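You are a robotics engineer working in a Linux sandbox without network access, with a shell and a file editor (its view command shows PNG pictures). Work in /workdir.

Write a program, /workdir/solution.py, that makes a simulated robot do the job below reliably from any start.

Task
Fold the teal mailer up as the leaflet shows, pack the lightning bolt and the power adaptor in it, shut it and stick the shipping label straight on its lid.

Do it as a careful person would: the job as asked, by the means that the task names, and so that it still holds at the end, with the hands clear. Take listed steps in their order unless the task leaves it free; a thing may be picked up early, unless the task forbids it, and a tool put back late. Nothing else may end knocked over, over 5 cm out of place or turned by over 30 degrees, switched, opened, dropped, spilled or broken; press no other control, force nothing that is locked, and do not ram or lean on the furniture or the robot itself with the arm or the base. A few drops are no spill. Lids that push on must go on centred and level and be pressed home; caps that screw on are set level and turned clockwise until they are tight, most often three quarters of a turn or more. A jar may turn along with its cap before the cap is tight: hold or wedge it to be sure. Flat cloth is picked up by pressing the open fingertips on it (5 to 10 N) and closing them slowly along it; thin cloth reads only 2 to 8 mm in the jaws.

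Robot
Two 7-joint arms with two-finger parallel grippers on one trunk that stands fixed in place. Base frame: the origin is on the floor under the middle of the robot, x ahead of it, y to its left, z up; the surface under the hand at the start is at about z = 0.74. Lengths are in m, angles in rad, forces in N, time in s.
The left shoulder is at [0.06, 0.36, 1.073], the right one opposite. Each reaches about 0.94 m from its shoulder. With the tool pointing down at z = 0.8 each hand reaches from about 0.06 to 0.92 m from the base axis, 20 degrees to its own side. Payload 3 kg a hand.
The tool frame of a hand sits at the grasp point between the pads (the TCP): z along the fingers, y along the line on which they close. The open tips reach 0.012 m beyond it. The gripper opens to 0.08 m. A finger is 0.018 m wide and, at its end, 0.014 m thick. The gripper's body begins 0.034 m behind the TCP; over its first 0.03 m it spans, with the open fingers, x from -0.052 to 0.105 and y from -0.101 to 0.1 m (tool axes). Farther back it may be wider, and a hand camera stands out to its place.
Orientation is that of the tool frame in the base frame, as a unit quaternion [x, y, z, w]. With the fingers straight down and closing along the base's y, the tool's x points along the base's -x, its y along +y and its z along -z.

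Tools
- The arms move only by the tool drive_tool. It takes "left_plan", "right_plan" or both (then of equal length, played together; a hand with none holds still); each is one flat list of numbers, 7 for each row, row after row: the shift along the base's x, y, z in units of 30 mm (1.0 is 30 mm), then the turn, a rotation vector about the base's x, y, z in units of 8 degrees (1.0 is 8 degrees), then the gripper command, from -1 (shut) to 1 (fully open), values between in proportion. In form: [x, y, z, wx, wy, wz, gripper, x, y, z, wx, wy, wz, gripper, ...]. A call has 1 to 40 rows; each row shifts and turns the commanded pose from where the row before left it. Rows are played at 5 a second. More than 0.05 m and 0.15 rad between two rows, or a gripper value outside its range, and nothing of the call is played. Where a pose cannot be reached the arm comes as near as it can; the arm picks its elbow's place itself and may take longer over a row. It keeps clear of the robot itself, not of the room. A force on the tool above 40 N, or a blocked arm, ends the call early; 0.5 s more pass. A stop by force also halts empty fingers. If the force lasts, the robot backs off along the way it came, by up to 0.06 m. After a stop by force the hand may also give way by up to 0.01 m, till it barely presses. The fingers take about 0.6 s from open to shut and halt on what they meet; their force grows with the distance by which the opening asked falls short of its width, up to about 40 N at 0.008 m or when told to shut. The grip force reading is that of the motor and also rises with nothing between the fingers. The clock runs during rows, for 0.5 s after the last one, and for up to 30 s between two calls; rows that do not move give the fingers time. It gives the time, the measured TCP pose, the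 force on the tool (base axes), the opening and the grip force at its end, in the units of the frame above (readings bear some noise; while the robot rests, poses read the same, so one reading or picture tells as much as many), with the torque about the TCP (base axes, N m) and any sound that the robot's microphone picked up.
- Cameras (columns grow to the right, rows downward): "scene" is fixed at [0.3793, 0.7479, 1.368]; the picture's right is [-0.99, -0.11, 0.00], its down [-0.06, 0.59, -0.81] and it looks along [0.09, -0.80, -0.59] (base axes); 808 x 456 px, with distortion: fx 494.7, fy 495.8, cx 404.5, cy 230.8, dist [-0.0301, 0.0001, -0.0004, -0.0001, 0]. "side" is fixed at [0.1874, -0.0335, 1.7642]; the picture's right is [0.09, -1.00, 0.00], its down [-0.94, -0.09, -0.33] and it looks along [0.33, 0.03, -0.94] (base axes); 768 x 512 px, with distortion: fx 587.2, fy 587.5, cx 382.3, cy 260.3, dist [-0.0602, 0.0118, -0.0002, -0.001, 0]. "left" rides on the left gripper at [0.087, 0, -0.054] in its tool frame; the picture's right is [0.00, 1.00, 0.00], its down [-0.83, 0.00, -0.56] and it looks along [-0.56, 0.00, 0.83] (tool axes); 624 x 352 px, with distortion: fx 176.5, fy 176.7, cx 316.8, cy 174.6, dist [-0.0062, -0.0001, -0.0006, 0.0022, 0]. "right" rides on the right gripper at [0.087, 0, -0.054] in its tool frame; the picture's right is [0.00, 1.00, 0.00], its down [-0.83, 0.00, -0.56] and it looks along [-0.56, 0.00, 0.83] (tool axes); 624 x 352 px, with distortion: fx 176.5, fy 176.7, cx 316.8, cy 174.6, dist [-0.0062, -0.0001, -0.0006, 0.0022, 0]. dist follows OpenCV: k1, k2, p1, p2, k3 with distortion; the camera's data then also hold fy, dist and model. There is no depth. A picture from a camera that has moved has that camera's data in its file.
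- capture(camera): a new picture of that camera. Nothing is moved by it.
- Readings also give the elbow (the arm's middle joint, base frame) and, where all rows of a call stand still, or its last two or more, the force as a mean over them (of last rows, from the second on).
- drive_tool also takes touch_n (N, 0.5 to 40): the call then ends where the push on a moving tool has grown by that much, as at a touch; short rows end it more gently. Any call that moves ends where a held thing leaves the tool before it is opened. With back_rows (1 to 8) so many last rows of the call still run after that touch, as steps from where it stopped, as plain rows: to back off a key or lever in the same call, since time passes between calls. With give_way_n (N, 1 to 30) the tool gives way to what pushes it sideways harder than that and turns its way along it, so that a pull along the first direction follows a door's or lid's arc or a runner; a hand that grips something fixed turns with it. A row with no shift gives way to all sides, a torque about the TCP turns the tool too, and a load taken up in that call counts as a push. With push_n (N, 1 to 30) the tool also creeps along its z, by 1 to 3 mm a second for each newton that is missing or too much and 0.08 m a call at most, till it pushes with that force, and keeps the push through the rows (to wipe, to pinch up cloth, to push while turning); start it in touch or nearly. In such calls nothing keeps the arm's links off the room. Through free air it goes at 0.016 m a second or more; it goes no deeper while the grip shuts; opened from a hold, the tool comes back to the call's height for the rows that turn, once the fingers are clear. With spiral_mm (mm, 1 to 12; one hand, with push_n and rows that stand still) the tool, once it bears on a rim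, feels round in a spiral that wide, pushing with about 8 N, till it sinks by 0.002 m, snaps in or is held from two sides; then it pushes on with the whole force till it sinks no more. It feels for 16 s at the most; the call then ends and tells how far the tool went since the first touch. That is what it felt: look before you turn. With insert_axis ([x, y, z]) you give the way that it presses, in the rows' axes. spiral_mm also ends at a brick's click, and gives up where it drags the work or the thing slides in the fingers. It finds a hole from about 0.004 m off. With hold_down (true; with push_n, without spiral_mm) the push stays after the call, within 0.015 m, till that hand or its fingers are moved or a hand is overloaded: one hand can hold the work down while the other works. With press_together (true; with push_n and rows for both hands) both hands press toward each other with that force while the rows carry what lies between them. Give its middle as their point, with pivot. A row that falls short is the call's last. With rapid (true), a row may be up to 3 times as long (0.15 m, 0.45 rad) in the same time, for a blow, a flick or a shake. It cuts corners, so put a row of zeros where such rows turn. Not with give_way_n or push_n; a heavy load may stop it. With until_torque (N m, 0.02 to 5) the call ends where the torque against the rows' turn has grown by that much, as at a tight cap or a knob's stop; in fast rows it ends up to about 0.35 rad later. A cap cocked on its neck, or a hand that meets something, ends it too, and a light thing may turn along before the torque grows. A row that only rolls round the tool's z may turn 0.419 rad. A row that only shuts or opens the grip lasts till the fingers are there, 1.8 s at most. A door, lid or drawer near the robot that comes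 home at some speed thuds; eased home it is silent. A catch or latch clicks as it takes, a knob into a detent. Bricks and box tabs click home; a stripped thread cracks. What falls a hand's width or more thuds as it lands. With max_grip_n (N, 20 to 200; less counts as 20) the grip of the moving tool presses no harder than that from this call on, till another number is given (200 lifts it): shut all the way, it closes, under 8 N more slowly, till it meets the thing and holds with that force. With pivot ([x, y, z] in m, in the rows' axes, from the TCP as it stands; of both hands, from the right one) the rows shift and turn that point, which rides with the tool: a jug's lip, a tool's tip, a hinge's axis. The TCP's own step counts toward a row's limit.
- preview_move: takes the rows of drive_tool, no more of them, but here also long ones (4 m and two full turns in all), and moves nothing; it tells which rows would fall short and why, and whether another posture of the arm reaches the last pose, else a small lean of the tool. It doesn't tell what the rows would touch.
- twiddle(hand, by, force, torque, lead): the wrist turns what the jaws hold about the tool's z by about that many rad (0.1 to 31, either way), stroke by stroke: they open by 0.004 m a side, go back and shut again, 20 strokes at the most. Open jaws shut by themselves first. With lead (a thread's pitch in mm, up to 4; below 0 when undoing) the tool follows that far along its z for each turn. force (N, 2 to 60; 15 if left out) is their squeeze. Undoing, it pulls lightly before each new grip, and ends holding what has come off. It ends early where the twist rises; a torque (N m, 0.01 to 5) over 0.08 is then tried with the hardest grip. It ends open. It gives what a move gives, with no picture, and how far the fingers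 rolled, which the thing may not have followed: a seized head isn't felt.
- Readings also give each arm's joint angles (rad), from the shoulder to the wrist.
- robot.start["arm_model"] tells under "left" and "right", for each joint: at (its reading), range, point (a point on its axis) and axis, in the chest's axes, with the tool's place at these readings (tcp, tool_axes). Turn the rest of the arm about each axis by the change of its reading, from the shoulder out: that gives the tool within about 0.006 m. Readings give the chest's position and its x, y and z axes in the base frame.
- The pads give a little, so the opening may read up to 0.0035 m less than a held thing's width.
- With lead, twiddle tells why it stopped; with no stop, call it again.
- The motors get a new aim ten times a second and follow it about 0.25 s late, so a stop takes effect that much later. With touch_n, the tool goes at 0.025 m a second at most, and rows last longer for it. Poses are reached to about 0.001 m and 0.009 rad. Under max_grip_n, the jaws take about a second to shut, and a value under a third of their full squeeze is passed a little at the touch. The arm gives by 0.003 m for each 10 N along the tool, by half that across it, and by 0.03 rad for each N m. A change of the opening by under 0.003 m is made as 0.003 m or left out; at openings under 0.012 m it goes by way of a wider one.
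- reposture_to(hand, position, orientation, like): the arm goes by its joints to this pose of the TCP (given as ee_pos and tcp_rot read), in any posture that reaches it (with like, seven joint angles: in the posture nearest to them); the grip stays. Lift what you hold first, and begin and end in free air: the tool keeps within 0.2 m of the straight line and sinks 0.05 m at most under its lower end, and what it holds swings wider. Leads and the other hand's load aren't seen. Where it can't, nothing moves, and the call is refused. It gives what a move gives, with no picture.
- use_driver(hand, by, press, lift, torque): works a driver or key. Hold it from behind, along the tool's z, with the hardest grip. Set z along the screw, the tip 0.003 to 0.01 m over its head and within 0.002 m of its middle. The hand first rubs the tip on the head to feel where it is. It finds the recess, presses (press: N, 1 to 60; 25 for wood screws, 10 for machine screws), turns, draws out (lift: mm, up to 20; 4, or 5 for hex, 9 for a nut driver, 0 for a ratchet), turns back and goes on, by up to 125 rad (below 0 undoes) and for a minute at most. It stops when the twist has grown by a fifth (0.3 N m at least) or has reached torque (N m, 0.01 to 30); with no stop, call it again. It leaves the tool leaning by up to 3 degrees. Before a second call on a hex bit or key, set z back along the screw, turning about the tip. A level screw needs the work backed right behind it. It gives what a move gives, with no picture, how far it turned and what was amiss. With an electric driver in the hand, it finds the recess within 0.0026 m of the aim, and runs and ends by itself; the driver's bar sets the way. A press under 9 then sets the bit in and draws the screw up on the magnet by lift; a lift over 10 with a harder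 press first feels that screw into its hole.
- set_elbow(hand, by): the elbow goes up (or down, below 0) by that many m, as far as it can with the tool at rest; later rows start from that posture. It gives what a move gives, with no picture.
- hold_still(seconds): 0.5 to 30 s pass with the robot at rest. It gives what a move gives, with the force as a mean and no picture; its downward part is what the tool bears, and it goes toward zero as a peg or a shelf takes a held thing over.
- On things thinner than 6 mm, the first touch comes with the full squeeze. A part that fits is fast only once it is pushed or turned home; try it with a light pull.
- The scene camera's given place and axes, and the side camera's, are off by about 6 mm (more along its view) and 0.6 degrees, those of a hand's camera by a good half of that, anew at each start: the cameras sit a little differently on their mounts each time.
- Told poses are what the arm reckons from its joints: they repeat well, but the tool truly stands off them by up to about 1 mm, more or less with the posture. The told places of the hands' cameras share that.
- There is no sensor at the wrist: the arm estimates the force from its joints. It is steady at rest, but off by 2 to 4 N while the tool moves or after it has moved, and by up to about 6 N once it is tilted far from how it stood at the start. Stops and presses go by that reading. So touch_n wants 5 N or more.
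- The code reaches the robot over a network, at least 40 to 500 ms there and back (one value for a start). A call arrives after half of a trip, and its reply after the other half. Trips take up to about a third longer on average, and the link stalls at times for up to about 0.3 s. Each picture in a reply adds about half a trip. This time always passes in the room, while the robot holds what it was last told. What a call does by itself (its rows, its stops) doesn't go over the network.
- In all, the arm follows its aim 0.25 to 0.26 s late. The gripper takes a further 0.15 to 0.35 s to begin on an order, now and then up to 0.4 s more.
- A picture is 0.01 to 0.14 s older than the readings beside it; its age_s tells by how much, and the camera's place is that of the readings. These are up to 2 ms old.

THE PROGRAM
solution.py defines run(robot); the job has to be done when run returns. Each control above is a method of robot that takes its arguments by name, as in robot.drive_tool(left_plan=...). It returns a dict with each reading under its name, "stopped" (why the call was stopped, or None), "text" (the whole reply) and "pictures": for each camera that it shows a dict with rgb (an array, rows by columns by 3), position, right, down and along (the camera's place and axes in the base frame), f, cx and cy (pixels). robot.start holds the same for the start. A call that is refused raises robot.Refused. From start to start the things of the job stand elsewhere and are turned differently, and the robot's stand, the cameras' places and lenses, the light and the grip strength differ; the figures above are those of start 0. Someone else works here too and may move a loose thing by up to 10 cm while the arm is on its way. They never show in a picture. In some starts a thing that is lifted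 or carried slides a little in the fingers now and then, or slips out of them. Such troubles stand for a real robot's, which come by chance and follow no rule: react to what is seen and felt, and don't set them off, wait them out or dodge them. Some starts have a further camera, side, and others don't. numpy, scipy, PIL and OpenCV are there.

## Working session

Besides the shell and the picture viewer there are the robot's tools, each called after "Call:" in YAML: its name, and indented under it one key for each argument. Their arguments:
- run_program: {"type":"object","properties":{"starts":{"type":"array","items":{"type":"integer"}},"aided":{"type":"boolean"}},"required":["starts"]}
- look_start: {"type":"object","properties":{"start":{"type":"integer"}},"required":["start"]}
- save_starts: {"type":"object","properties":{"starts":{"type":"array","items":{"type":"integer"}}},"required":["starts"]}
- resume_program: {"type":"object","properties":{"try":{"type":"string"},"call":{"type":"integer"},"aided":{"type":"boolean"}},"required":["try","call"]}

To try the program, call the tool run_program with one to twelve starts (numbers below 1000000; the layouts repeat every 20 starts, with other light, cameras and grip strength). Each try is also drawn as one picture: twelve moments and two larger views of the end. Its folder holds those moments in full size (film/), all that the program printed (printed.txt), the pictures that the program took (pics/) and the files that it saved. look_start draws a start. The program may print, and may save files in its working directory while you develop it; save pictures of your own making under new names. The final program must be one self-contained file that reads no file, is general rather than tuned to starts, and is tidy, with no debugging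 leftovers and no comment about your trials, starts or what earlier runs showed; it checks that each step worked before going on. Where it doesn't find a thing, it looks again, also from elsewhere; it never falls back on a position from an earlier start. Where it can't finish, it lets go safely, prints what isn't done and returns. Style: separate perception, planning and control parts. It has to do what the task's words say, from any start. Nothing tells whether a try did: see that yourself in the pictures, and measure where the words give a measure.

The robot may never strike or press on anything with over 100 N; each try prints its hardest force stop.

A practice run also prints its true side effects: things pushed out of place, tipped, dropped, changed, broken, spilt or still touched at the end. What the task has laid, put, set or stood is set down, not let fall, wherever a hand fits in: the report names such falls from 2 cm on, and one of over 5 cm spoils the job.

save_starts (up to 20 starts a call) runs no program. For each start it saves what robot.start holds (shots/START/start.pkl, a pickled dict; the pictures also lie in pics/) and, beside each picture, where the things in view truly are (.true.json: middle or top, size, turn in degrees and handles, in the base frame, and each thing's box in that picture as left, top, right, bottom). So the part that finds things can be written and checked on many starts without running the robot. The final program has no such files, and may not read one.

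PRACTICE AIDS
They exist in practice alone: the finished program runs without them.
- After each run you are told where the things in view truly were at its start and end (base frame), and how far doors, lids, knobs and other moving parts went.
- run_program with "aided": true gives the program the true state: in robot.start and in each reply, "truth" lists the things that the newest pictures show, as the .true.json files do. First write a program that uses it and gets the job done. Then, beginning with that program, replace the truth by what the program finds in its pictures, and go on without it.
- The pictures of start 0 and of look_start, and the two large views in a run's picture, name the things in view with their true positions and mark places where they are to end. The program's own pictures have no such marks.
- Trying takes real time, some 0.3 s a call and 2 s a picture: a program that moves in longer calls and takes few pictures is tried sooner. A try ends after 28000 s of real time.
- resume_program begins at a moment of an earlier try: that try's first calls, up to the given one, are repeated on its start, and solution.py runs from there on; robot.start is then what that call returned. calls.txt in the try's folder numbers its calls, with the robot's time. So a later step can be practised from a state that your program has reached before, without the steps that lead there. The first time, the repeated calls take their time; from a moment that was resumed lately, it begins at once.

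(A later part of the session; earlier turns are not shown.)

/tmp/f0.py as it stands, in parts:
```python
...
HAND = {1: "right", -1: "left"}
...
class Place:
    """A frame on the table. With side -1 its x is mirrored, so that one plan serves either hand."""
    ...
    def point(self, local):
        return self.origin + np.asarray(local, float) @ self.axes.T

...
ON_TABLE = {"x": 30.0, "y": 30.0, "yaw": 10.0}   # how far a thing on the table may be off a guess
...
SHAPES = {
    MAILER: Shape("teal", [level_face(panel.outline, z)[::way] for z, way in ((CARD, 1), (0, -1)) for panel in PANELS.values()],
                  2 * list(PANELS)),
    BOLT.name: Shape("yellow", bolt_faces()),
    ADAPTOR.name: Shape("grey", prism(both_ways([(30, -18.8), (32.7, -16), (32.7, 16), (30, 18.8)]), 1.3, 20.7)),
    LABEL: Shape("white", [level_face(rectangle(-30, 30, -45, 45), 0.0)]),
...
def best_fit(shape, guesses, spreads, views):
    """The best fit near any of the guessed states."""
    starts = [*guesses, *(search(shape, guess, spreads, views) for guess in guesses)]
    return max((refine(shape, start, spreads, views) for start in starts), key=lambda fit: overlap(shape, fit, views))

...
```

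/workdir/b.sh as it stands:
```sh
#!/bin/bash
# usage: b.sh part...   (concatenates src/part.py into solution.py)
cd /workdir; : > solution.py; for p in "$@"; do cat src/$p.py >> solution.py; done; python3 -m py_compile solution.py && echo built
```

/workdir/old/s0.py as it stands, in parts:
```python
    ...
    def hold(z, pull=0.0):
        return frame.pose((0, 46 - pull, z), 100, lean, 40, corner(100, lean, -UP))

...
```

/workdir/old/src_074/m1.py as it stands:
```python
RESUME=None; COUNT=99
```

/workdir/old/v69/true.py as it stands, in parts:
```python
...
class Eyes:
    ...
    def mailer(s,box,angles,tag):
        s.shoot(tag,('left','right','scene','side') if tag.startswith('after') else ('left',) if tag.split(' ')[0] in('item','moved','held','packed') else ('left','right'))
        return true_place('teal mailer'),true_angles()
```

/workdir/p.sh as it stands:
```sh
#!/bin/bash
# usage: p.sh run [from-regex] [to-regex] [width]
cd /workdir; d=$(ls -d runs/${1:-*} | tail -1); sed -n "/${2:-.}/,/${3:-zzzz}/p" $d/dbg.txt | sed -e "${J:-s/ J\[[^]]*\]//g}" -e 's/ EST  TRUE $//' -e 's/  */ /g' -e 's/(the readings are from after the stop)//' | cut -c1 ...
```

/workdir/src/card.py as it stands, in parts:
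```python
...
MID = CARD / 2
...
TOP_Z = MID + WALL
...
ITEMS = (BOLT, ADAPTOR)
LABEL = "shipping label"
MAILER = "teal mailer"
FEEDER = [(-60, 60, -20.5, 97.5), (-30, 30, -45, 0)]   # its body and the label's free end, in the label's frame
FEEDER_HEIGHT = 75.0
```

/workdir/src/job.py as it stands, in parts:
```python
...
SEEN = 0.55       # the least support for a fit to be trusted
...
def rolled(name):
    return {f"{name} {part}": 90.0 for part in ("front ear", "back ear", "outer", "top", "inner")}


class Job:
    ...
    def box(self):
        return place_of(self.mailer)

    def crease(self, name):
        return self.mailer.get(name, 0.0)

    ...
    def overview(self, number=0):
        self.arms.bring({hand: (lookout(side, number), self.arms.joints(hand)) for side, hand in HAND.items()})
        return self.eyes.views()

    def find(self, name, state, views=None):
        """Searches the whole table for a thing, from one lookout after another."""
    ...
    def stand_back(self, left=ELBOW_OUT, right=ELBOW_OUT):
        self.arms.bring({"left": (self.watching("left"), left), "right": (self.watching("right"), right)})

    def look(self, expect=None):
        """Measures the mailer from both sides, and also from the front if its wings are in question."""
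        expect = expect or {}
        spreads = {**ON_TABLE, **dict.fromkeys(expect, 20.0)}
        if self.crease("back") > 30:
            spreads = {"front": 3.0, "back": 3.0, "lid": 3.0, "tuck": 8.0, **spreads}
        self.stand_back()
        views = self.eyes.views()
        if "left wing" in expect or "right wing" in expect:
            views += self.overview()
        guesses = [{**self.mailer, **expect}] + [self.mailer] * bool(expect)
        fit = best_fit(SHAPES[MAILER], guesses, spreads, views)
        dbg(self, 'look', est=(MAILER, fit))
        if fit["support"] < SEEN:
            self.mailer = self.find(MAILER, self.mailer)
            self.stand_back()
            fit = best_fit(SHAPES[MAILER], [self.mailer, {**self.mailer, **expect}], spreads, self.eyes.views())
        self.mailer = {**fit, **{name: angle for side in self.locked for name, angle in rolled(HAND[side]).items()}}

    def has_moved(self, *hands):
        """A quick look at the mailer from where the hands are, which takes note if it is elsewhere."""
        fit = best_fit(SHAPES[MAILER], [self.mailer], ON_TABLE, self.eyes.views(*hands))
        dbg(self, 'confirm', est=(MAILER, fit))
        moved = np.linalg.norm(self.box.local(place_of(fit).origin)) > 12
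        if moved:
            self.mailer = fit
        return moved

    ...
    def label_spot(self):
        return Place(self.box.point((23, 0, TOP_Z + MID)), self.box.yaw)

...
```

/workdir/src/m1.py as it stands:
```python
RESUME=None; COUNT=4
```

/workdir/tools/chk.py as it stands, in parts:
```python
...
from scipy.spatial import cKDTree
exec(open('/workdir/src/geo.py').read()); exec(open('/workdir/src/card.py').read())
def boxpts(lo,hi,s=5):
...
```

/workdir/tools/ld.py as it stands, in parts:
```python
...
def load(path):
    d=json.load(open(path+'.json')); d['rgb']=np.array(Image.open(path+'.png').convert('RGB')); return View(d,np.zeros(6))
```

View /workdir/view/a.png

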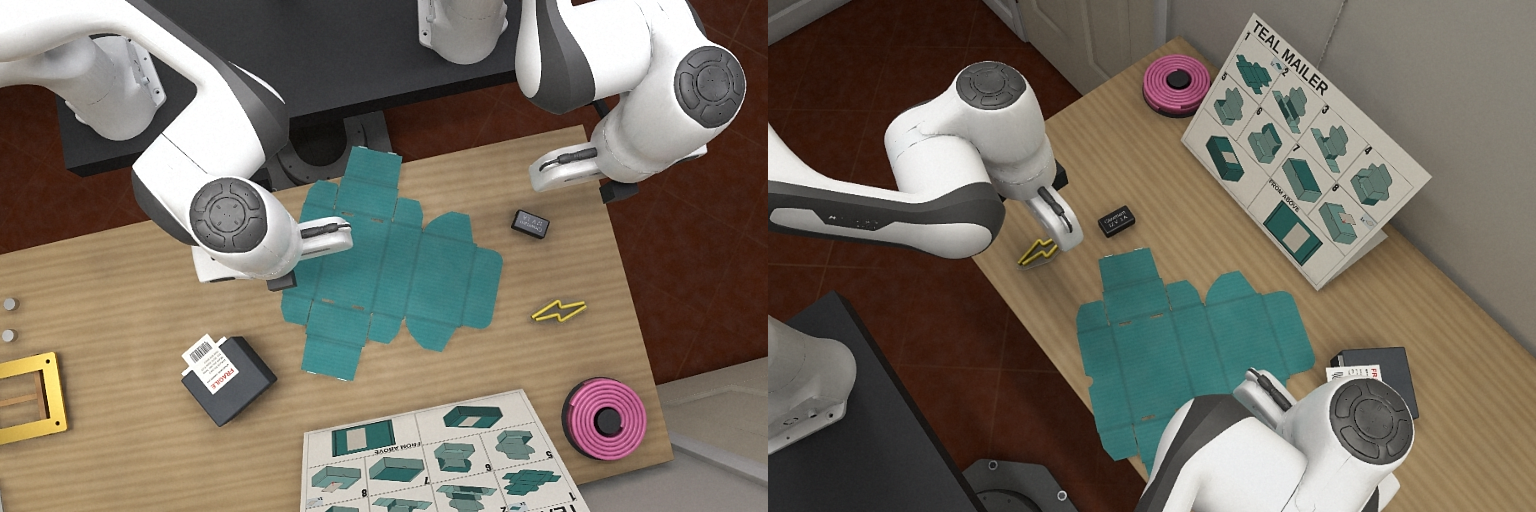

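```bash
cd /workdir && python3 - <<'E'
s=open('src/job.py').read()
old=s[s.index('    def look(self, expect=None):'):s.index('    def has_moved(')]
new='''    def held_creases(self):
        """The creases that the locked sides hold. Both together also hold the front and back walls square."""
        held = {name: angle for side in self.locked for name, angle in rolled(HAND[side]).items()}
        return {**held, "front": 89.5, "back": 89.5} if len(self.locked) == 2 else held

    def look(self, expect=None):
        """Measures the mailer from both sides, and also from the front if its wings are in question."""
        held = self.held_creases()
        self.mailer.update(held)
        expect = {name: angle for name, angle in (expect or {}).items() if name not in held}
        springy = {"front": 3.0, "back": 3.0, "lid": 3.0, "tuck": 8.0} if self.crease("back") > 30 else {}
        spreads = {name: spread for name, spread in springy.items() if name not in held}
        spreads.update(ON_TABLE, **dict.fromkeys(expect, 20.0))
        self.stand_back()
        views = self.eyes.views()
        if "left wing" in expect or "right wing" in expect:
            views += self.overview()
        guesses = [{**self.mailer, **expect}] + [self.mailer] * bool(expect)
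        fit = best_fit(SHAPES[MAILER], guesses, spreads, views)
        dbg(self, 'look', est=(MAILER, fit))
        if fit["support"] < SEEN:
            self.mailer = self.find(MAILER, self.mailer)
            self.stand_back()
            fit = best_fit(SHAPES[MAILER], [self.mailer, {**self.mailer, **expect}], spreads, self.eyes.views())
        self.mailer = fit

'''
s=s.replace(old,new)
s=s.replace("return Place(self.box.point((23, 0, TOP_Z + MID)), self.box.yaw)","return Place(self.box.point((*LABEL_SPOT, TOP_Z + MID)), self.box.yaw)")
open('src/job.py','w').write(s)
c=open('src/card.py').read()
c=c.replace('LABEL = "shipping label"\n','LABEL = "shipping label"\nLABEL_SPOT = (20.0, 1.0)   # its middle on the shut mailer, as the leaflet shows\n')
open('src/card.py','w').write(c)
E
cat src/ctl.py; for n in 098_start315 098_start318 099_start306 099_start316; do cat runs/$n/printed.txt; done
```

```text
# ======================================================================================
# Control: the arms
# ======================================================================================

class Trouble(Exception):
    """A step did not go as planned."""


class Arms:
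    """Plays lists of poses, and keeps the pose that each hand was last told."""

    def __init__(self, robot):
        self.robot = robot
        self.reply = robot.start
        self.reach = {hand: Reach(robot.start, hand) for hand in SIDE}
        self.told = {hand: self.measured(hand) for hand in SIDE}
        self.clicks = 0

    def measured(self, hand):
        return Pose(np.array(self.reply[hand + "_ee_pos"]) * 1000,
                    Rotation.from_quat(self.reply[hand + "_tcp_rot"]).as_matrix(),
                    min(self.reply[hand + "_grip_width"] * 1000, 80.0))

    def force(self, hand):
        return np.array(self.reply[hand + "_contact_force"])

    def joints(self, hand):
        return np.array(self.reply[hand + "_joint angles"])

    def settle(self, hand):
        """Takes the measured pose for the told one, after a call that chose its own way."""
        self.told[hand] = opened(self.measured(hand), self.told[hand].width)

    def astray(self, hand):
        there, told = self.measured(hand), self.told[hand]
        return np.linalg.norm(there.pos - told.pos) > 14 or Rotation.from_matrix(there.rot @ told.rot.T).magnitude() > 0.1

    @staticmethod
    def rows(poses):
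        rows = []
        for a, b in zip(poses, poses[1:]):
            turn = np.degrees(Rotation.from_matrix(b.rot @ a.rot.T).as_rotvec())
            rows += [*(b.pos - a.pos) / 30, *turn / 8, np.clip(b.width / 40 - 1, -1, 1)]
        return [float(value) for value in rows]

    def move(self, paths, step=45.0, turn=7.5, loose=False, **options):
        """Plays a path for one hand or for both, and returns why it did not get to the end, or None.

        With `loose`, the jaws only guide the work, so the path goes on when they lose touch with it."""
        tracks = {hand: stepped(hand, [self.told[hand], *path], step, turn) for hand, path in paths.items()}
        count = max(len(track) for track in tracks.values())
        for track in tracks.values():
            track += [track[-1]] * (count - len(track))
        done = 0
        while done < count - 1:
            parts = {hand: [self.told[hand]] + track[done + 1:done + 41] for hand, track in tracks.items()}
            self.reply = self.robot.drive_tool(**{hand + "_plan": self.rows(part) for hand, part in parts.items()}, **options)
            text, stopped = self.reply["text"], self.reply["stopped"]
            self.clicks += sum(line.count("click") for line in text.splitlines() if "heard" in line)
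            self.told.update({hand: part[-1] for hand, part in parts.items()})
            if not stopped and "push_n" not in options and any(map(self.astray, parts)):
                stopped = "a hand fell short of its pose"
            for hand in SIDE:
                if hand in parts and (stopped or "push_n" in options) or re.search(hand + r" hand(\): the force| out of reach)", text):
                    self.settle(hand)
            row = re.search(r"row (\d+).*left the tool", stopped or "")
            if stopped and not (loose and row):
                return stopped
            done += max(1, int(row.group(1)) - 1) if stopped else 40
        return None

    def go_both(self, paths, **options):
        """Plays paths that have to run through."""
        stopped = self.move(paths, **options)
        if stopped:
            raise Trouble(stopped.split(";")[0])

    def go(self, hand, *path, **options):
        self.go_both({hand: path}, **options)

    def wait(self, seconds):
        self.reply = self.robot.hold_still(seconds=seconds)

    def fly(self, hand, pose, joints):
        """Goes to a pose by the joints, and tells whether there was a way."""
        try:
            self.reply = self.robot.reposture_to(hand=hand, position=(pose.pos / 1000).tolist(), like=joints.tolist(),
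                                                 orientation=Rotation.from_matrix(pose.rot).as_quat().tolist())
        except self.robot.Refused:
            return False
        self.settle(hand)
        return True

    def bring(self, goals, slack=0.4):
        """Takes hands to poses high in the air, each into the posture nearest to the joints given with it."""
        paths, flights = {}, {}
        for hand, (pose, like) in goals.items():
            reach, here = self.reach[hand], self.told[hand]
            wanted = reach.solve(pose, like)[0]
            path = [raised(here, TABLE + 260), pose]
            joints, ease = reach.follow([here, *path], self.joints(hand))
            if ease < 0.05 or np.abs(joints - wanted).max() > slack:
                path, flights[hand] = [opened(raised(here, TABLE + 320), pose.width)], reach.unfolded(pose, wanted)
            paths[hand] = path
        self.move(paths)
        for hand, flight in flights.items():
            if not self.fly(hand, *flight):
                self.move({hand: [stopover(SIDE[hand])]})
                if not self.fly(hand, *flight) and self.fly(hand, stopover(SIDE[hand]), ELBOW_UP):
                    self.fly(hand, *flight)
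        short = {hand: [pose] for hand, (pose, _) in goals.items() if np.linalg.norm(self.told[hand].pos - pose.pos) > 10}
        if short:
            self.go_both(short)

    def ready(self, paths, choice=0, swivel=75.0):
        """Brings hands to the starts of their paths, in postures from which they can follow them."""
        goals = {}
        for hand, path in paths.items():
            rated = self.reach[hand].postures(path, self.joints(hand), swivel)
            if not rated:
                raise Trouble(f"the {hand} arm cannot get there")
            good = [joints for rating, joints in rated if rating > 0] or [rated[0][1]]
            goals[hand] = path[0], good[choice % len(good)]
        self.bring(goals, 0.15)

    def swing_elbow(self, hand, like):
        """Moves the elbow toward a posture while the tool stays where it is."""
        reach, joints = self.reach[hand], self.joints(hand)
        wanted = reach.solve(self.told[hand], np.r_[like[:6], joints[6]])[0]
        rise = reach.forward(wanted)[2][3, 2] - reach.forward(joints)[2][3, 2]
        if abs(rise) > 25:
            self.reply = self.robot.set_elbow(hand=hand, by=float(rise) / 1000)

    def grip(self, hand, width):
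        """Sets the opening, and returns what it then reads."""
        self.move({hand: [opened(self.told[hand], width)] * 2})
        return self.measured(hand).width

    def pinch(self, hand, what):
        if not 1.5 < self.grip(hand, 0) < 5:
            raise Trouble(what + " is not between the jaws")

    def let_go(self, hand, width, stroke):
        """Opens the jaws from a standing wall. Card may cling to a pad, so a short stroke strips it off."""
        self.grip(hand, 12)
        self.move({hand: [shifted(self.told[hand], stroke), self.told[hand]]}, step=3.0, loose=True)
        self.grip(hand, width)

    def touch(self, hand, by):
        """Feels along `by`, and tells whether the tool met something."""
        return bool(self.move({hand: [shifted(self.told[hand], by)]}, step=1.0, touch_n=5))

    def press(self, hand, force, rows=6, width=None):
        """Pushes along the tool with a steady force, while the jaws go to `width`."""
        pose = self.told[hand] if width is None else opened(self.told[hand], width)
        self.move({hand: [pose] * rows}, push_n=force, loose=True)

    def hold_down(self, hand, force=18.0):
        """From just above the work, presses it onto the table until the hand is moved again."""
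        for _ in range(3):
            stopped = self.move({hand: [self.told[hand]] * 8}, push_n=force, hold_down=True, insert_axis=[0, 0, -1])
            if not stopped and self.force(hand)[2] > force / 2:
                return
        raise Trouble(f"the {hand} hand finds nothing to press on")

    def let_up(self, hand, by=25.0):
        self.move({hand: [shifted(self.told[hand], by * UP)] * 2}, step=6.0, loose=True)
        self.settle(hand)

    def withdraw(self):
        """Lets go with both hands, and draws them back the way they point."""
        for hand in SIDE:
            self.settle(hand)
        for hand in SIDE:
            if self.told[hand].pos[2] < TABLE + 250:
                self.move({hand: [opened(backed(self.told[hand], 2), min(80, self.measured(hand).width + 12))] * 4}, loose=True)
                self.move({hand: [backed(self.told[hand], 30), 40.0, backed(self.told[hand], 100)]}, step=10, loose=True)

The mailer is folded, packed, shut and labelled.
The mailer is folded, packed, shut and labelled.
Trouble in standing the walls up: stopped in row 9 (right hand): the force on the tool passed its limit at 40 N (the readings are from after the stop)
The mailer is folded, packed, shut and labelled.
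Trouble in making room: stopped in row 5 (left hand): the held thing left the tool
The mailer is folded, packed, shut and labelled.
```

```bash
cd /workdir && sed -n 128,352p src/job.py
```

```text
    def in_the_way(self):
        zones = busy_zones(self.sites, self.sheet_site())
        return [item for item in ITEMS if gap(footprint(item, self.places[item.name]), zones) < 4]

    def clear_site(self):
        """Moves those of the goods aside that lie where the hands will need room."""
        for item in self.in_the_way():
            views, zones = self.overview(), busy_zones(self.sites, self.sheet_site()) + [(self.box, SHEET)]
            self.locate(item, views)
            own = [(self.places[item.name], [outskirts(item, 15)])]
            for goal, points in waiting_places(item, zones, self.sites.home):
                if points[:, 1].max() < self.left_end and all(gap(point[None], own) == 0 for point in points[~bare(points, views)]):
                    break
            else:
                raise Trouble(f"there is no room for the {item.name}")
            dbg(self, f'{item.name} to {goal.origin} {goal.yaw}')
            goal = handy(item, goal)
            with self.carrying(item, goal):
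                self.put_down(item, goal)

    def slide_sheet(self):
        """Slides the flat sheet away from the feeder, under two open fingers. It lags behind them."""
        arms, frame, shift = self.arms, self.box, self.sheet_site().origin - self.box.origin
        hand = HAND[self.near_side()]
        start = Pose(frame.origin + (TIP + CARD + 1) * UP, attitude(-90 * SIDE[hand]), 80.0)
        arms.go(hand, shifted(start, 110 * UP))
        self.confirm()
        arms.go(hand, shifted(start, 5 * UP))
        if not arms.touch(hand, -11 * UP):
            raise Trouble("the sheet is not under the hand")
        pressing = shifted(arms.told[hand], -1.5 * UP)
        arms.go(hand, 0.5, pressing, 1.5, shifted(pressing, 1.4 * shift))
        dbg(self, 'slid', hand)
        arms.let_up(hand)
        self.mailer.update(zip("xyz", frame.origin + shift))

    # ---- the front and back walls

    def near_side(self):
        """The side whose hand reaches the middle of the mailer best."""
        return 1 if self.box.origin[1] < 130 else -1

    def front_side(self):
        """The side on which the front wall lies."""
        return 1 if cos(self.box.yaw) > -0.05 else -1

    def drag_edge(self, frame, edge, floor, clearance):
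        """Pushes the fingertips against the front edge, against the other hand's pull, and drags it up by friction.

        Returns whether they jammed, and the y at which the edge was felt."""
        arms, lifter, holder = self.arms, HAND[frame.side], HAND[-frame.side]

        def felt(hand):
            return (arms.force(hand) @ frame.axes)[1]

        y, z, pull = edge + 2.5, floor + clearance, 4.0
        paths = {lifter: [15.0, edge_push(frame, edge - 5, 12), edge_push(frame, edge - 5, 4),
                          1.0, edge_push(frame, edge - 5, z), 0.8, edge_push(frame, y, z)],
                 holder: [3.0, sheet_hold(frame, floor + CARD + 1), 1.0, sheet_hold(frame, floor - 6, pull)]}
        for _ in range(6):
            if arms.move(paths, step=0.8):
                return True, max(edge, self.nail(frame)[1])
            dbg(self, 'in', lifter, holder)
            if -felt(lifter) > 10.5:
                break
            y += np.clip((12.5 + felt(lifter)) / 2, 0.8, 3.0)
            pull += np.clip((7 - felt(holder)) / 3, 0, 2)
            paths = {lifter: [edge_push(frame, y, z)], holder: [sheet_hold(frame, floor - 6, pull)]}
        edge = self.nail(frame)[1] + 1.0
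        arc = [edge_push(frame, y + WALL * (1 - cos(angle)), z + WALL * sin(angle)) for angle in range(4, 49, 4)]
        return bool(arms.move({lifter: arc})), edge

    def nail(self, frame):
        """Where the edge of the fingertips that lift the front wall is."""
        return frame.local(self.arms.measured(HAND[frame.side]).pos) + attitude(-90) @ NAIL

    def loosen_front(self, frame, edge):
        """Bends the front wall until it stays far enough up for a finger to get under it. Returns the y of its edge."""
        arms, lifter, holder = self.arms, HAND[frame.side], HAND[-frame.side]
        arms.go_both({holder: [sheet_hold(frame, 20, -30)], lifter: [edge_push(frame, -90, 7)]})
        if not arms.touch(lifter, -9 * UP):
            raise Trouble("the sheet is not under the hand")
        floor, clearance = self.nail(frame)[2] - CARD, 0.3
        arms.go(lifter, edge_push(frame, -90, 12), edge_push(frame, edge - 5, 12))
        arms.go(holder, sheet_hold(frame, 8))
        for _ in range(6):
            jammed, edge = self.drag_edge(frame, edge, floor, clearance)
            dbg(self, 'top', lifter, holder)
            arms.go(lifter, edge_push(frame, edge - 5, self.nail(frame)[2] + 2), step=15)
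            guesses = [{**self.mailer, "front": angle} for angle in (3.0, 22.0)]
            fit = best_fit(SHAPES[MAILER], guesses, {"x": 4.0, "y": 4.0, "yaw": 1.5, "front": 8.0}, self.eyes.views())
            dbg(self, 'rest', est=(MAILER, fit))
            if fit["front"] > LOOSE:
                return edge
            arms.let_up(holder, 12)
            clearance += 0.4 if jammed else -0.3
        raise Trouble("the front edge does not come up")

    def raise_front(self):
        """One hand holds the sheet down. The other gets under the front wall and bends it over."""
        arms, frame = self.arms, self.box.mirrored(self.front_side())
        lifter, holder, edge = HAND[frame.side], HAND[-frame.side], -HALF_DEPTH - WALL
        ways = {holder: [sheet_hold(frame, 220, -60), sheet_hold(frame, 120, -30)],
                lifter: [edge_push(frame, -125, 220), edge_push(frame, -100, 120)]}
        arms.ready({holder: [self.watching(holder), *ways[holder], sheet_hold(frame, 0)],
                    lifter: [self.watching(lifter), *ways[lifter], edge_push(frame, edge - 5, 0), behind_front(frame, edge, 110)]},
                   self.attempt // 2)
        arms.go_both(ways)
        self.confirm()
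        if self.crease("front") < LOOSE:
            edge = self.loosen_front(frame, edge)
        else:
            arms.go_both({holder: [sheet_hold(frame, 8), 2.0, sheet_hold(frame, -3)], lifter: [edge_push(frame, edge - 5, 60)]})
        arms.go(lifter, edge_push(frame, edge - 5, 7), *[behind_front(frame, edge, angle) for angle in range(20, 111, 5)], step=15)
        arms.wait(3)
        dbg(self, 'over', lifter, holder)
        arms.go(lifter, *[behind_front(frame, edge, angle) for angle in range(100, 54, -10)])
        arms.go_both({lifter: [shifted(arms.told[lifter], frame.axes @ (0, -10, 90)), edge_push(frame, -125, 220)],
                      holder: [sheet_hold(frame, 10), sheet_hold(frame, 140), sheet_hold(frame, 230, -60)]})

    def plan_carry(self):
        """The hand, grasp and first posture with the most ease to carry the sheet to its site."""
        options, wall = [], self.crease("front")
        for side, hand in HAND.items():
            frame = self.box.mirrored(side)
            hanging = Place((450, 20, TABLE + CARRY), -90, side, SLOPE)
            for cost, grasp in ((0, (60, 0)), (0.04, (60, 180)), (0.08, (-30, 0)), (0.12, (-30, 180))):
                path = [shifted(wall_pinch(frame, grasp, wall, 40, 130), 160 * UP), *carry_path(frame, grasp, wall, hanging)]
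                joints, ease = self.arms.reach[hand].follow(path[::-1], ELBOW_WIDE - np.radians([0] * 6 + [grasp[1]]))
                options.append((min(ease, 0.2) - cost - 0.03 * (side != self.front_side()), frame, grasp, hanging, path, joints))
        return sorted(options, key=lambda option: -option[0])[self.attempt // 2][1:]

    def begin_back(self):
        """Carries the sheet to its site, and bends its back crease while it hangs in the air."""
        arms, wall = self.arms, self.crease("front")
        frame, grasp, hanging, path, joints = self.plan_carry()
        carrier, bender = HAND[frame.side], HAND[-frame.side]
        dbg(self, f'carry {carrier} {grasp} {joints}')
        arms.bring({bender: (aside(-frame.side, hanging.origin), ELBOW_UP)})
        arms.bring({carrier: (path[0], joints)}, 0.1)
        arms.go(carrier, wall_pinch(frame, grasp, wall, 40, 130))
        self.confirm()
        arms.go(carrier, wall_pinch(frame, grasp, wall, 40))
        arms.pinch(carrier, "the front wall")
        try:
            arms.go(carrier, 8.0, path[2], 20.0, *path[3:], turn=4)
            dbg(self, 'carried', carrier)
            arms.swing_elbow(carrier, ELBOW_WIDE)
            dbg(self, 'swung', carrier)
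            self.bend_back(hanging.mirrored(-frame.side))
        finally:
            self.lay_down(self.sites.laying.mirrored(frame.side), grasp)

    def bend_back(self, frame):
        arms, hand = self.arms, HAND[frame.side]
        arms.go(hand, shifted(wing_pinch(frame, 0, 80, 130), 100 * UP))
        guess = {**self.mailer, **state_of(frame), "front": HANGING, "back": 0.0}
        fit = best_fit(SHAPES[MAILER], [guess], {**ON_TABLE, "z": 20.0, "pitch": 6.0, "roll": 6.0, "back": 5.0}, self.eyes.views(hand))
        dbg(self, f'hanging {place_of(fit).origin - frame.origin} {np.array([fit[k] for k in ("yaw", "pitch", "roll", "back")])} {fit["support"]:.2f}', hand, est=(MAILER, fit))
        if fit["support"] < SEEN:
            raise Trouble("the sheet does not hang as it should")
        frame = place_of(fit).mirrored(frame.side)
        arms.go(hand, shifted(wing_pinch(frame, 0, 80, 70), 30 * UP), wing_pinch(frame, 0, 80, 45), 15.0, wing_pinch(frame, 0, 80))
        arms.pinch(hand, "the lid's wing")
        arms.go(hand, *[wing_pinch(frame, angle, 0) for angle in range(5, 126, 5)])
        arms.wait(3)
        dbg(self, '125', 'left', 'right')
        arms.go(hand, *[wing_pinch(frame, angle, 0) for angle in range(120, 64, -5)])

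    def lay_down(self, site, grasp):
        """Lays the hanging sheet on the table, once the other hand is out of the way."""
        arms, carrier, bender = self.arms, HAND[site.side], HAND[-site.side]
        arms.grip(bender, 50)
        clear = backed(arms.told[bender], 60)
        arms.move({bender: [clear, shifted(backed(clear, 60), 40 * UP), aside(-site.side, site.origin)]})
        if arms.measured(carrier).width > 1.5:
            low, down = shifted(wall_pinch(site, grasp, 55, 0), (max(0, 450 - site.origin[0]), 0, 30)), wall_pinch(site, grasp, 68, 0)
            arms.move({carrier: [20.0, shifted(low, 140 * UP), low, 8.0, shifted(wall_pinch(site, grasp, 55, 0), 25 * UP)]})
            for _ in range(3):
                arms.move({carrier: [shifted(down, UP)] * 4}, step=8.0)
                arms.let_go(carrier, 60, 6 * down.rot[:, 2])
                guesses = [{**self.mailer, **state_of(site), "back": back} for back in (57.0, 0.0)]
                fit = best_fit(SHAPES[MAILER], guesses, ON_TABLE, self.eyes.views())
                dbg(self, 'released', est=(MAILER, fit))
                if site.local(place_of(fit).origin)[1] < 16:
                    break
            self.mailer.update(state_of(site))
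        arms.grip(carrier, 60)
        arms.go(carrier, 12.0, backed(arms.told[carrier], 60), 45.0, wall_pinch(site, grasp, 88, 60, 220))
        dbg(self, 'laid', carrier, bender)

    def overfold_walls(self):
        """Bends the back and front walls far inward and dwells there, so that they spring back to about upright."""
        arms, frame, other = self.arms, self.box, self.box.mirrored(-1)
        pusher, holder = "right", "left"
        clear = HALF_DEPTH + 229 * cos(min(self.crease("back"), 80)) + 65

        def push(way):
            arms.go(pusher, *[wall_push(frame, way, angle) for angle in range(90, 141, 5)],
                    2.0, wall_push(frame, way, 145), wall_push(frame, way, 148.5), step=12)
            arms.wait(3)
            dbg(self, 'over', 'left', 'right')
            arms.go(pusher, *[wall_push(frame, way, angle) for angle in range(140, 89, -10)])

        arms.go_both({holder: [flap_hold(other, 150)], pusher: [rear(frame, 190, clear, 260, 0)]})
        self.confirm()
        arms.go(holder, flap_hold(other, 8), 2.0, flap_hold(other, CARD + 1))
        arms.hold_down(holder)
        arms.go(pusher, rear(frame, 50, clear, 150, 0), rear(frame, 40, clear - 15, 80, 5), rear(frame, 30, 170, 55, 18),
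                12.0, rear(frame, 30, 110, 50, 28), rear(frame, 30, 80, 50, 30))
        push(1)
        arms.go(pusher, rear(frame, 30, 115, 55, 25), rear(frame, 30, 165, 110, 0), rear(frame, 60, 160, 270, 0),
                frame.pose((120, 0, 270), 0), frame.pose((60, -110, 230), -90), frame.pose((30, -110, 120), -90),
                frame.pose((30, -110, 46), -90))
        push(-1)
        arms.go(pusher, frame.pose((30, -110, 46), -90), frame.pose((30, -120, 140), -90), frame.pose((150, -80, 260), -45))
        arms.let_up(holder)

    # ---- the sides

    def take_front_wall(self, frame):
        arms, holder, there = self.arms, HAND[-frame.side], wall_hold(frame, 36)
        arms.go(holder, shifted(backed(there, 90), frame.axes @ (-60, 0, 60)), shifted(backed(there, 90), frame.axes @ (0, -10, 0)))
        self.confirm()
```

```bash
cd /workdir && echo 'RESUME=None; COUNT=6' > src/m1.py && ./b.sh geo card see plan ctl job dev m1 && cat tools/stops.py && sed -n '/^def wall_push/,/^def /p;/^def rear/,/^def /p;/^def flap_hold/,/^def /p' src/plan.py
```

```text
built
import sys,pickle,glob,re
for d in sorted(glob.glob('/workdir/runs/'+sys.argv[1]+'*')):
    try: L=pickle.load(open(d+'/log.pkl','rb'))
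    except Exception: continue
    D=[l for l in open(d+'/dbg.txt') if re.match(r'\d+ #\d+',l)]
    def ctx(i):
        step=last=''
        for l in D:
            n=int(re.match(r'\d+ #(\d+)',l).group(1))
            if n>i: break
            t=l.split(' ',2)[2].split(':')[0][:28]
            if t.startswith('===='): step=t[5:]; last=''
            else: last=t[:12]
        return step+' / '+last
    print(d.split('/')[-1], f"{L[-1][2].get('clock')}s", [l.split(' ',2)[2].split(':')[0][:70] for l in D if 'TROUBLE' in l or 'NOT DONE' in l or 'CRASH' in l])
    for i,(n,k,r) in enumerate(L):
        s=r.get('stopped')
        if s and 'touch_n' not in k and not('left the tool' in s and len(sys.argv)<3): print('   ',i,ctx(i),'|',s[:90])
def flap_hold(frame, z):
    """Both open fingers on a side flap."""
    return frame.pose((203, 0, z), 0, width=80)


def rear(frame, x, y, z, lean):
def rear(frame, x, y, z, lean):
    return frame.pose((x, y, z), 90, (0, lean))


def wall_push(frame, way, angle, radius=48.0):
def wall_push(frame, way, angle, radius=48.0):
    """The shut fingertips on the outside of the back (way 1) or front (way -1) wall, which stands at `angle`."""
    lean = np.interp(angle, (90, 130), (30, 15)) if way > 0 else 0.0
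    off = MID + HALF_FINGER * abs(sin(angle + lean))
    y = HALF_DEPTH + radius * cos(angle) + off * sin(angle)
    return frame.pose((30, way * y, MID + radius * sin(angle) - off * cos(angle)), way * 90, (0, way * lean))


# ---- the ears and the side walls

def wall_hold(frame, width, roll=0.0, edge=141.0):
```

Call:
run_program:
  starts: [306,316]
  aided: true

```text
start 306: the program ran to its end; ended at 233 s after 120 calls; force stops 0; side effects: none; picture: runs/100_start306/film.png
truly, at the start (base frame, m): teal mailer middle [0.457, -0.013, 0.741], turned -78.0 degrees; lightning bolt middle [0.744, 0.174, 0.748], turned 7.0 degrees; teal mailer inside top [0.461, -0.012, 0.743], turned -78.0 degrees; power adaptor middle [0.574, 0.371, 0.751], turned 39.0 degrees; shipping label middle [0.643, -0.276, 0.815], turned -94.0 degrees; label feeder middle [0.681, -0.279, 0.777], turned -94.0 degrees; teal mailer right back ear middle [0.565, -0.109, 0.741], turned to 0.0 degrees (shut 90.0, open 0.0); teal mailer right inner wall middle [0.495, -0.203, 0.741], turned to 0.0 degrees (shut 90.0, open 0.0); teal mailer right wall top middle [0.489, -0.17, 0.741], turned to 0.0 degrees (shut 90.0, open 0.0); teal mailer right outer wall middle [0.482, -0.136, 0.741], turned to -0.0 degrees (shut 90.0, open 0.0); teal mailer right lid wing middle [0.649, -0.081, 0.741], turned to 0.0 degrees (shut 90.0, open 0.0); teal mailer left lid wing middle [0.607, 0.125, 0.741], turned to 0.0 degrees (shut 90.0, open 0.0); teal mailer left back ear middle [0.518, 0.117, 0.741], turned to 0.0 degrees (shut 90.0, open 0.0); teal mailer left inner wall middle [0.418, 0.177, 0.741], turned to 0.0 degrees (shut 90.0, open 0.0); teal mailer left wall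 top middle [0.425, 0.143, 0.741], turned to 0.0 degrees (shut 90.0, open 0.0); teal mailer back wall middle [0.543, 0.004, 0.741], turned to -0.0 degrees (shut 90.0, open 0.0)
truly, at the end (base frame, m): teal mailer middle [0.483, 0.01, 0.741], turned -89.0 degrees; lightning bolt middle [0.744, 0.174, 0.748], turned 7.0 degrees; teal mailer inside top [0.487, 0.01, 0.743], turned -89.0 degrees; power adaptor middle [0.661, 0.318, 0.751], turned 88.0 degrees; shipping label middle [0.643, -0.276, 0.815], turned -94.0 degrees; teal mailer left lid wing middle [0.552, 0.116, 0.859], turned to -0.3 degrees (shut 90.0, open 0.0); teal mailer tuck flap middle [0.56, 0.011, 0.941], turned to -0.0 degrees (shut 90.0, open 0.0); teal mailer right lid wing middle [0.555, -0.094, 0.859], turned to 0.1 degrees (shut 90.0, open 0.0); teal mailer lid middle [0.554, 0.011, 0.858], turned to 5.2 degrees (shut 90.0, open 0.0); teal mailer right front ear middle [0.423, -0.106, 0.771], turned to -0.9 degrees (shut 90.0, open 0.0); teal mailer left front ear middle [0.42, 0.124, 0.771], turned to -0.9 degrees (shut 90.0, open 0.0); teal mailer left back ear middle [0.544, 0.126, 0.771], turned to -2.8 degrees (shut 90.0, open 0.0); teal mailer right back ear middle [0.547, -0.104, 0.771], turned to -2.8 degrees (shut 90.0, open 0.0); teal mailer left inner wall middle [0.48, 0.204, 0.742], turned to 0.2 degrees (shut 90.0, open 0.0); teal mailer right inner wall middle [0.486, -0.184, 0.742], turned to 0.0 degrees (shut 90.0, open 0.0); teal mailer left wall top middle [0.48, 0.17, 0.742], turned to -0.2 degrees (shut 90.0, open 0.0)
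truly, parts that move: teal mailer right back ear turns from 90 (shut) to 0 (open) degrees: 0 at the start, -16.1 to 0.1 on the way, -2.8 at the end; teal mailer right inner wall turns from 90 (shut) to 0 (open) degrees: 0 at the start, 0 to 0 on the way, 0 at the end; teal mailer right wall top turns from 90 (shut) to 0 (open) degrees: 0 at the start, 0 to 0 on the way, 0 at the end; teal mailer right outer wall turns from 90 (shut) to 0 (open) degrees: -0 at the start, -0 to 0.5 on the way, 0 at the end; teal mailer right lid wing turns from 90 (shut) to 0 (open) degrees: 0 at the start, 0 to 0.1 on the way, 0.1 at the end; teal mailer left lid wing turns from 90 (shut) to 0 (open) degrees: 0 at the start, -0.5 to 0 on the way, -0.3 at the end; teal mailer left back ear turns from 90 (shut) to 0 (open) degrees: 0 at the start, -16.1 to 0 on the way, -2.8 at the end; teal mailer left inner wall turns from 90 (shut) to 0 (open) degrees: 0 at the start, 0 to 0.3 on the way, 0.2 at the end

start 316: the program ran to its end; ended at 231 s after 120 calls; force stops 0; side effects: none; picture: runs/100_start316/film.png
truly, at the start (base frame, m): teal mailer middle [0.423, 0.002, 0.741], turned -82.0 degrees; lightning bolt middle [0.537, 0.267, 0.748], turned -145.0 degrees; teal mailer inside top [0.427, 0.002, 0.743], turned -82.0 degrees; power adaptor middle [0.549, 0.404, 0.751], turned 160.0 degrees; shipping label middle [0.602, -0.355, 0.815], turned -65.0 degrees; teal mailer left lid wing middle [0.582, 0.13, 0.741], turned to 0.0 degrees (shut 90.0, open 0.0); teal mailer left back ear middle [0.493, 0.127, 0.741], turned to 0.0 degrees (shut 90.0, open 0.0); teal mailer left inner wall middle [0.397, 0.194, 0.741], turned to 0.0 degrees (shut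 90.0, open 0.0); teal mailer right inner wall middle [0.45, -0.191, 0.741], turned to 0.0 degrees (shut 90.0, open 0.0); teal mailer right wall top middle [0.445, -0.157, 0.741], turned to 0.0 degrees (shut 90.0, open 0.0); teal mailer left wall top middle [0.401, 0.16, 0.741], turned to 0.0 degrees (shut 90.0, open 0.0); teal mailer right outer wall middle [0.44, -0.122, 0.741], turned to -0.0 degrees (shut 90.0, open 0.0); teal mailer right back ear middle [0.525, -0.1, 0.741], turned to 0.0 degrees (shut 90.0, open 0.0); teal mailer left outer wall middle [0.406, 0.126, 0.741], turned to -0.0 degrees (shut 90.0, open 0.0); teal mailer right front ear middle [0.353, -0.124, 0.741], turned to -0.0 degrees (shut 90.0, open 0.0); label feeder middle [0.637, -0.339, 0.777], turned -65.0 degrees
truly, at the end (base frame, m): teal mailer middle [0.482, 0.008, 0.741], turned -89.0 degrees; lightning bolt middle [0.659, 0.322, 0.748], turned -90.0 degrees; teal mailer inside top [0.486, 0.008, 0.743], turned -89.0 degrees; power adaptor middle [0.549, 0.404, 0.751], turned 160.0 degrees; shipping label middle [0.602, -0.355, 0.815], turned -65.0 degrees; teal mailer left lid wing middle [0.551, 0.115, 0.859], turned to -0.2 degrees (shut 90.0, open 0.0); teal mailer right lid wing middle [0.557, -0.095, 0.859], turned to 0.0 degrees (shut 90.0, open 0.0); teal mailer tuck flap middle [0.561, 0.01, 0.941], turned to -0.0 degrees (shut 90.0, open 0.0); teal mailer lid middle [0.554, 0.01, 0.858], turned to 5.2 degrees (shut 90.0, open 0.0); teal mailer right front ear middle [0.423, -0.108, 0.771], turned to -0.8 degrees (shut 90.0, open 0.0); teal mailer left back ear middle [0.541, 0.125, 0.771], turned to -0.5 degrees (shut 90.0, open 0.0); teal mailer left front ear middle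 [0.417, 0.121, 0.771], turned to -0.8 degrees (shut 90.0, open 0.0); teal mailer right back ear middle [0.547, -0.105, 0.771], turned to -0.5 degrees (shut 90.0, open 0.0); teal mailer left inner wall middle [0.477, 0.202, 0.742], turned to 0.1 degrees (shut 90.0, open 0.0); teal mailer right inner wall middle [0.487, -0.186, 0.742], turned to 0.0 degrees (shut 90.0, open 0.0); teal mailer right wall top middle [0.486, -0.152, 0.742], turned to 0.0 degrees (shut 90.0, open 0.0)
truly, parts that move: teal mailer left lid wing turns from 90 (shut) to 0 (open) degrees: 0 at the start, -0.4 to 0.1 on the way, -0.2 at the end; teal mailer left back ear turns from 90 (shut) to 0 (open) degrees: 0 at the start, -14.8 to 0 on the way, -0.5 at the end; teal mailer left inner wall turns from 90 (shut) to 0 (open) degrees: 0 at the start, 0 to 0.3 on the way, 0.1 at the end; teal mailer right inner wall turns from 90 (shut) to 0 (open) degrees: 0 at the start, 0 to 0 on the way, 0 at the end; teal mailer right wall top turns from 90 (shut) to 0 (open) degrees: 0 at the start, 0 to 0 on the way, 0 at the end; teal mailer left wall top turns from 90 (shut) to 0 (open) degrees: 0 at the start, -0.3 to 0 on the way, -0.1 at the end; teal mailer right outer wall turns from 90 (shut) to 0 (open) degrees: -0 at the start, -0 to 0.5 on the way, 0.1 at the end; teal mailer right back ear turns from 90 (shut) to 0 (open) degrees: 0 at the start, -14.8 to 0 on the way, -0.5 at the end
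```

```bash
cd /workdir && paste <(sed -n 96,135p runs/099_start306/calls.txt) <(sed -n 96,135p runs/100_start306/calls.txt); ./p.sh '100_start306' '==== standing' zzz 220;  python3 tools/stops.py 08 | grep -v "^08" | grep force | cut -c1-150 | awk '{$1="";print}' | sed 's/row [0-9]*//' | sort | uniq -c; python3 tools/stops.py 07 | grep -v "^07" | grep force | cut -c1-150 | awk '{$1="";print}' | sed 's/row [0-9]*//' | sort | uniq -c
```

```text
96 176.4 s drive_tool	96 174.8 s drive_tool
97 178.8 s drive_tool	97 180.2 s reposture_to
98 184.2 s reposture_to	98 181.3 s hold_still
99 185.3 s hold_still	99 181.5 s capture
100 185.5 s capture	100 181.7 s capture
101 185.7 s capture	101 185.5 s drive_tool
102 189.6 s drive_tool	102 186.6 s hold_still
103 190.7 s hold_still	103 186.8 s capture
104 190.9 s capture	104 187.0 s capture
105 191.1 s capture	105 189.1 s drive_tool
106 193.2 s drive_tool	106 191.3 s drive_tool
107 195.5 s drive_tool	107 195.2 s drive_tool
108 197.8 s drive_tool	108 199.2 s drive_tool
109 200.0 s drive_tool	109 202.9 s hold_still
110 201.8 s drive_tool	110 204.8 s drive_tool
111 203.2 s drive_tool	111 213.4 s drive_tool
112 204.9 s drive_tool	112 217.9 s drive_tool
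113 209.1 s drive_tool	113 221.6 s hold_still
114 210.2 s hold_still	114 223.4 s drive_tool
115 210.4 s capture	115 226.4 s drive_tool
116 210.6 s capture	116 228.2 s drive_tool
117 214.6 s drive_tool	117 231.2 s drive_tool
118 215.7 s hold_still	118 232.3 s hold_still
119 215.9 s capture	119 232.5 s capture
120 216.1 s capture	120 232.7 s capture
121 218.2 s drive_tool	
122 220.5 s drive_tool	
123 224.3 s drive_tool	
124 228.4 s drive_tool	
125 232.1 s hold_still	
126 234.0 s drive_tool	
127 242.6 s drive_tool	
128 247.1 s drive_tool	
129 250.8 s hold_still	
130 252.6 s drive_tool	
131 255.4 s drive_tool	
132 257.3 s drive_tool	
133 260.3 s drive_tool	
134 261.4 s hold_still	
135 261.6 s capture	
180 #101 ==== standing the walls up 0:
186 #105 confirm: sup 0.75 at(479,11,-90) err(-0.7,0.0,0.1) EST b=58 f=61 TRUE b=56 f=61 l=3
203 #110 over: l[-202.2 -0.2 15.3] w79.9 F[-3.4 -1.1 16.7] r[30.2 21. 45. ] w0.0 F[-2.8 5.4 6.1] box[-0. -2. 1.] -91/0 b=144 f=61 lbe=-16 l=5 rbe=-16
222 #114 over: l[-201.3 0.7 15.3] w79.9 F[-1.5 1.9 18. ] r[ 30.3 -20. 46.8] w0.0 F[-1.8 -3. 5.3] box[-0. 5. 1.] -89/0 b=81 f=143 lbe=-3 lfe=-13 l=5 rbe=-3 rfe=-13
231 #121 look: sup 0.96 at(482,9,-89) err(-1.1,-0.9,-0.1) EST b=79 f=82 l=7 TRUE b=80 f=82 lbe=-3 l=5 rbe=-3
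231 #121 end: l[-185.5 0.5 329.7] w0.0 F[0.3 0.2 0.3] r[184.9 -5.8 329.8] w0.0 F[-3.8 1.1 -1.5] box[-1. 1. 1.] -89/0 b=80 f=82 lbe=-3 l=5 rbe=-3
      3  / load | stopped in  (left hand): the force on the tool passed its limit at 40 N (the readings
      1  / press 25 8.0 | stopped in  (left hand): the force on the tool passed its limit at 40 N (the readings
      1  creasing the right wing / confirm | stopped in  (left hand): the force on the tool passed its limit at 40 N (the readings
      1  raising the front wall / confirm | stopped in  (right hand): the force on the tool passed its limit at 40 N (the readin
      3  raising the front wall / top | stopped in  (right hand): the force on the tool passed its limit at 40 N (the readin
      1  rolling the right side / open | stopped in  (right hand): the force on the tool passed its limit at 40 N (the reading
      1  shutting the lid 0 / tucked | stopped in  (right hand): the force on the tool passed its limit at 40 N (the reading
      1  standing the walls up 0 / confirm | stopped in  (right hand): the force on the tool passed its limit at 40 N (the reading
      2  creasing the right wing / confirm | stopped in  (left hand): the force on the tool passed its limit at 40 N (the readings
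      1  raising the back wall 1 / confirm | stopped in  (right hand): the force on the tool passed its limit at 40 N (the reading
      1  raising the back wall 2 / TROUBLE stop | stopped in  (left hand): the force on the tool passed its limit at 51 N (the readings
      1  raising the back wall 2 / carry left ( | stopped (left hand): the force on the tool passed its limit at 44 N (the readings are from
      1  raising the back wall 2 / carry left ( | stopped in  (left hand): the force on the tool passed its limit at 40 N (the readings
      1  raising the front wall / TROUBLE a ha | stopped in  (left hand): the force on the tool passed its limit at 59 N (the readings
      3  raising the front wall / confirm | stopped in  (left hand): the force on the tool passed its limit at 40 N (the reading
      2  raising the front wall / confirm | stopped in  (right hand): the force on the tool passed its limit at 40 N (the reading
      1  raising the front wall / in | stopped in  (left hand): the force on the tool passed its limit at 40 N (the readings
      2  raising the front wall / top | stopped in  (left hand): the force on the tool passed its limit at 40 N (the reading
      1  raising the front wall / top | stopped in  (right hand): the force on the tool passed its limit at 40 N (the readin
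      1  rolling the left side 0 / raised | stopped in  (left hand): the force on the tool passed its limit at 40 N (the reading
      1  rolling the right side / open | stopped in  (right hand): the force on the tool passed its limit at 40 N (the reading
      5  sliding the sheet clear / confirm | stopped in  (right hand): the force on the tool passed its limit at 40 N (the reading
      1  standing the walls up 0 / over | stopped in  (left hand): the force on the tool passed its limit at 40 N (the readings
```

```bash
cd /workdir && cat > solution.py <<'E'
def run(robot):
    s = robot.start
    print(s["text"][:900])
    for c in ("scene", "right", "left"):
        robot.capture(camera=c)
E
for d in runs/08*/; do grep -l "standing the walls up" $d/dbg.txt >/dev/null 2>&1 && grep -H "TROUBLE stopped" $d/dbg.txt | cut -c1-330; done | grep -v "left the tool" | head; python3 - <<'E'
import json,glob
for n in range(20):
    for f in glob.glob(f'/workdir/shots/{n}/pics/*.true.json'):
        t=[t for t in json.load(open(f))['things'] if 'leaflet' in t['name']]
        if t: print(n,t[0]['centre'],t[0]['size'],t[0]['yaw']); break
E
```

```text
runs/080_start10//dbg.txt:751 #404 TROUBLE stopped in row 3 (left hand): the force on the tool passed its limit at 40 N (the readings are from after the stop): l[ -48.6 -103.5   74.7] w80.0 F[ 1.  -0.3  2.4] J[-0.5  0.6  1.1  2.5 -1.2  0.6 -0. ] r[105.   17.3 135.4] w19.8 F[ 1.3 -2.  -0.2] J[-1.1  1.4  1.4  2.6 -2.5  0.9  1.3] b
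runs/080_start12//dbg.txt:726 #381 TROUBLE stopped in row 7 (right hand): the force on the tool passed its limit at 40 N (the readings are from after the stop): l[-305.3    1.5  329.6] w0.0 F[ 0.1  0.7 -1.3] J[-1.8  1.1  2.   2.5 -0.7  1.2 -0.9] r[  1.  -13.5  91.1] w76.5 F[ 0.5 -1.3  3.3] J[-0.4  0.9  1.1  2.2 -1.2  0.9 -0.1] b
runs/080_start13//dbg.txt:246 #140 TROUBLE stopped in row 9 (right hand): the force on the tool passed its limit at 40 N (the readings are from after the stop): l[-203.2    0.9   15.6] w80.0 F[-0.2 -0.5  2.1] J[-1.1  1.3  1.2  2.5 -1.7  1.1 -0.3] r[ 33.7 195.8  77.4] w6.1 F[ 0.1 -1.2 -0.1] J[-0.3  1.5  1.4  1.4 -1.2  1.5 -2.1] b
10 [0.776, -0.063, 0.873] [0.42, 0.193, 0.265] -89.0
```

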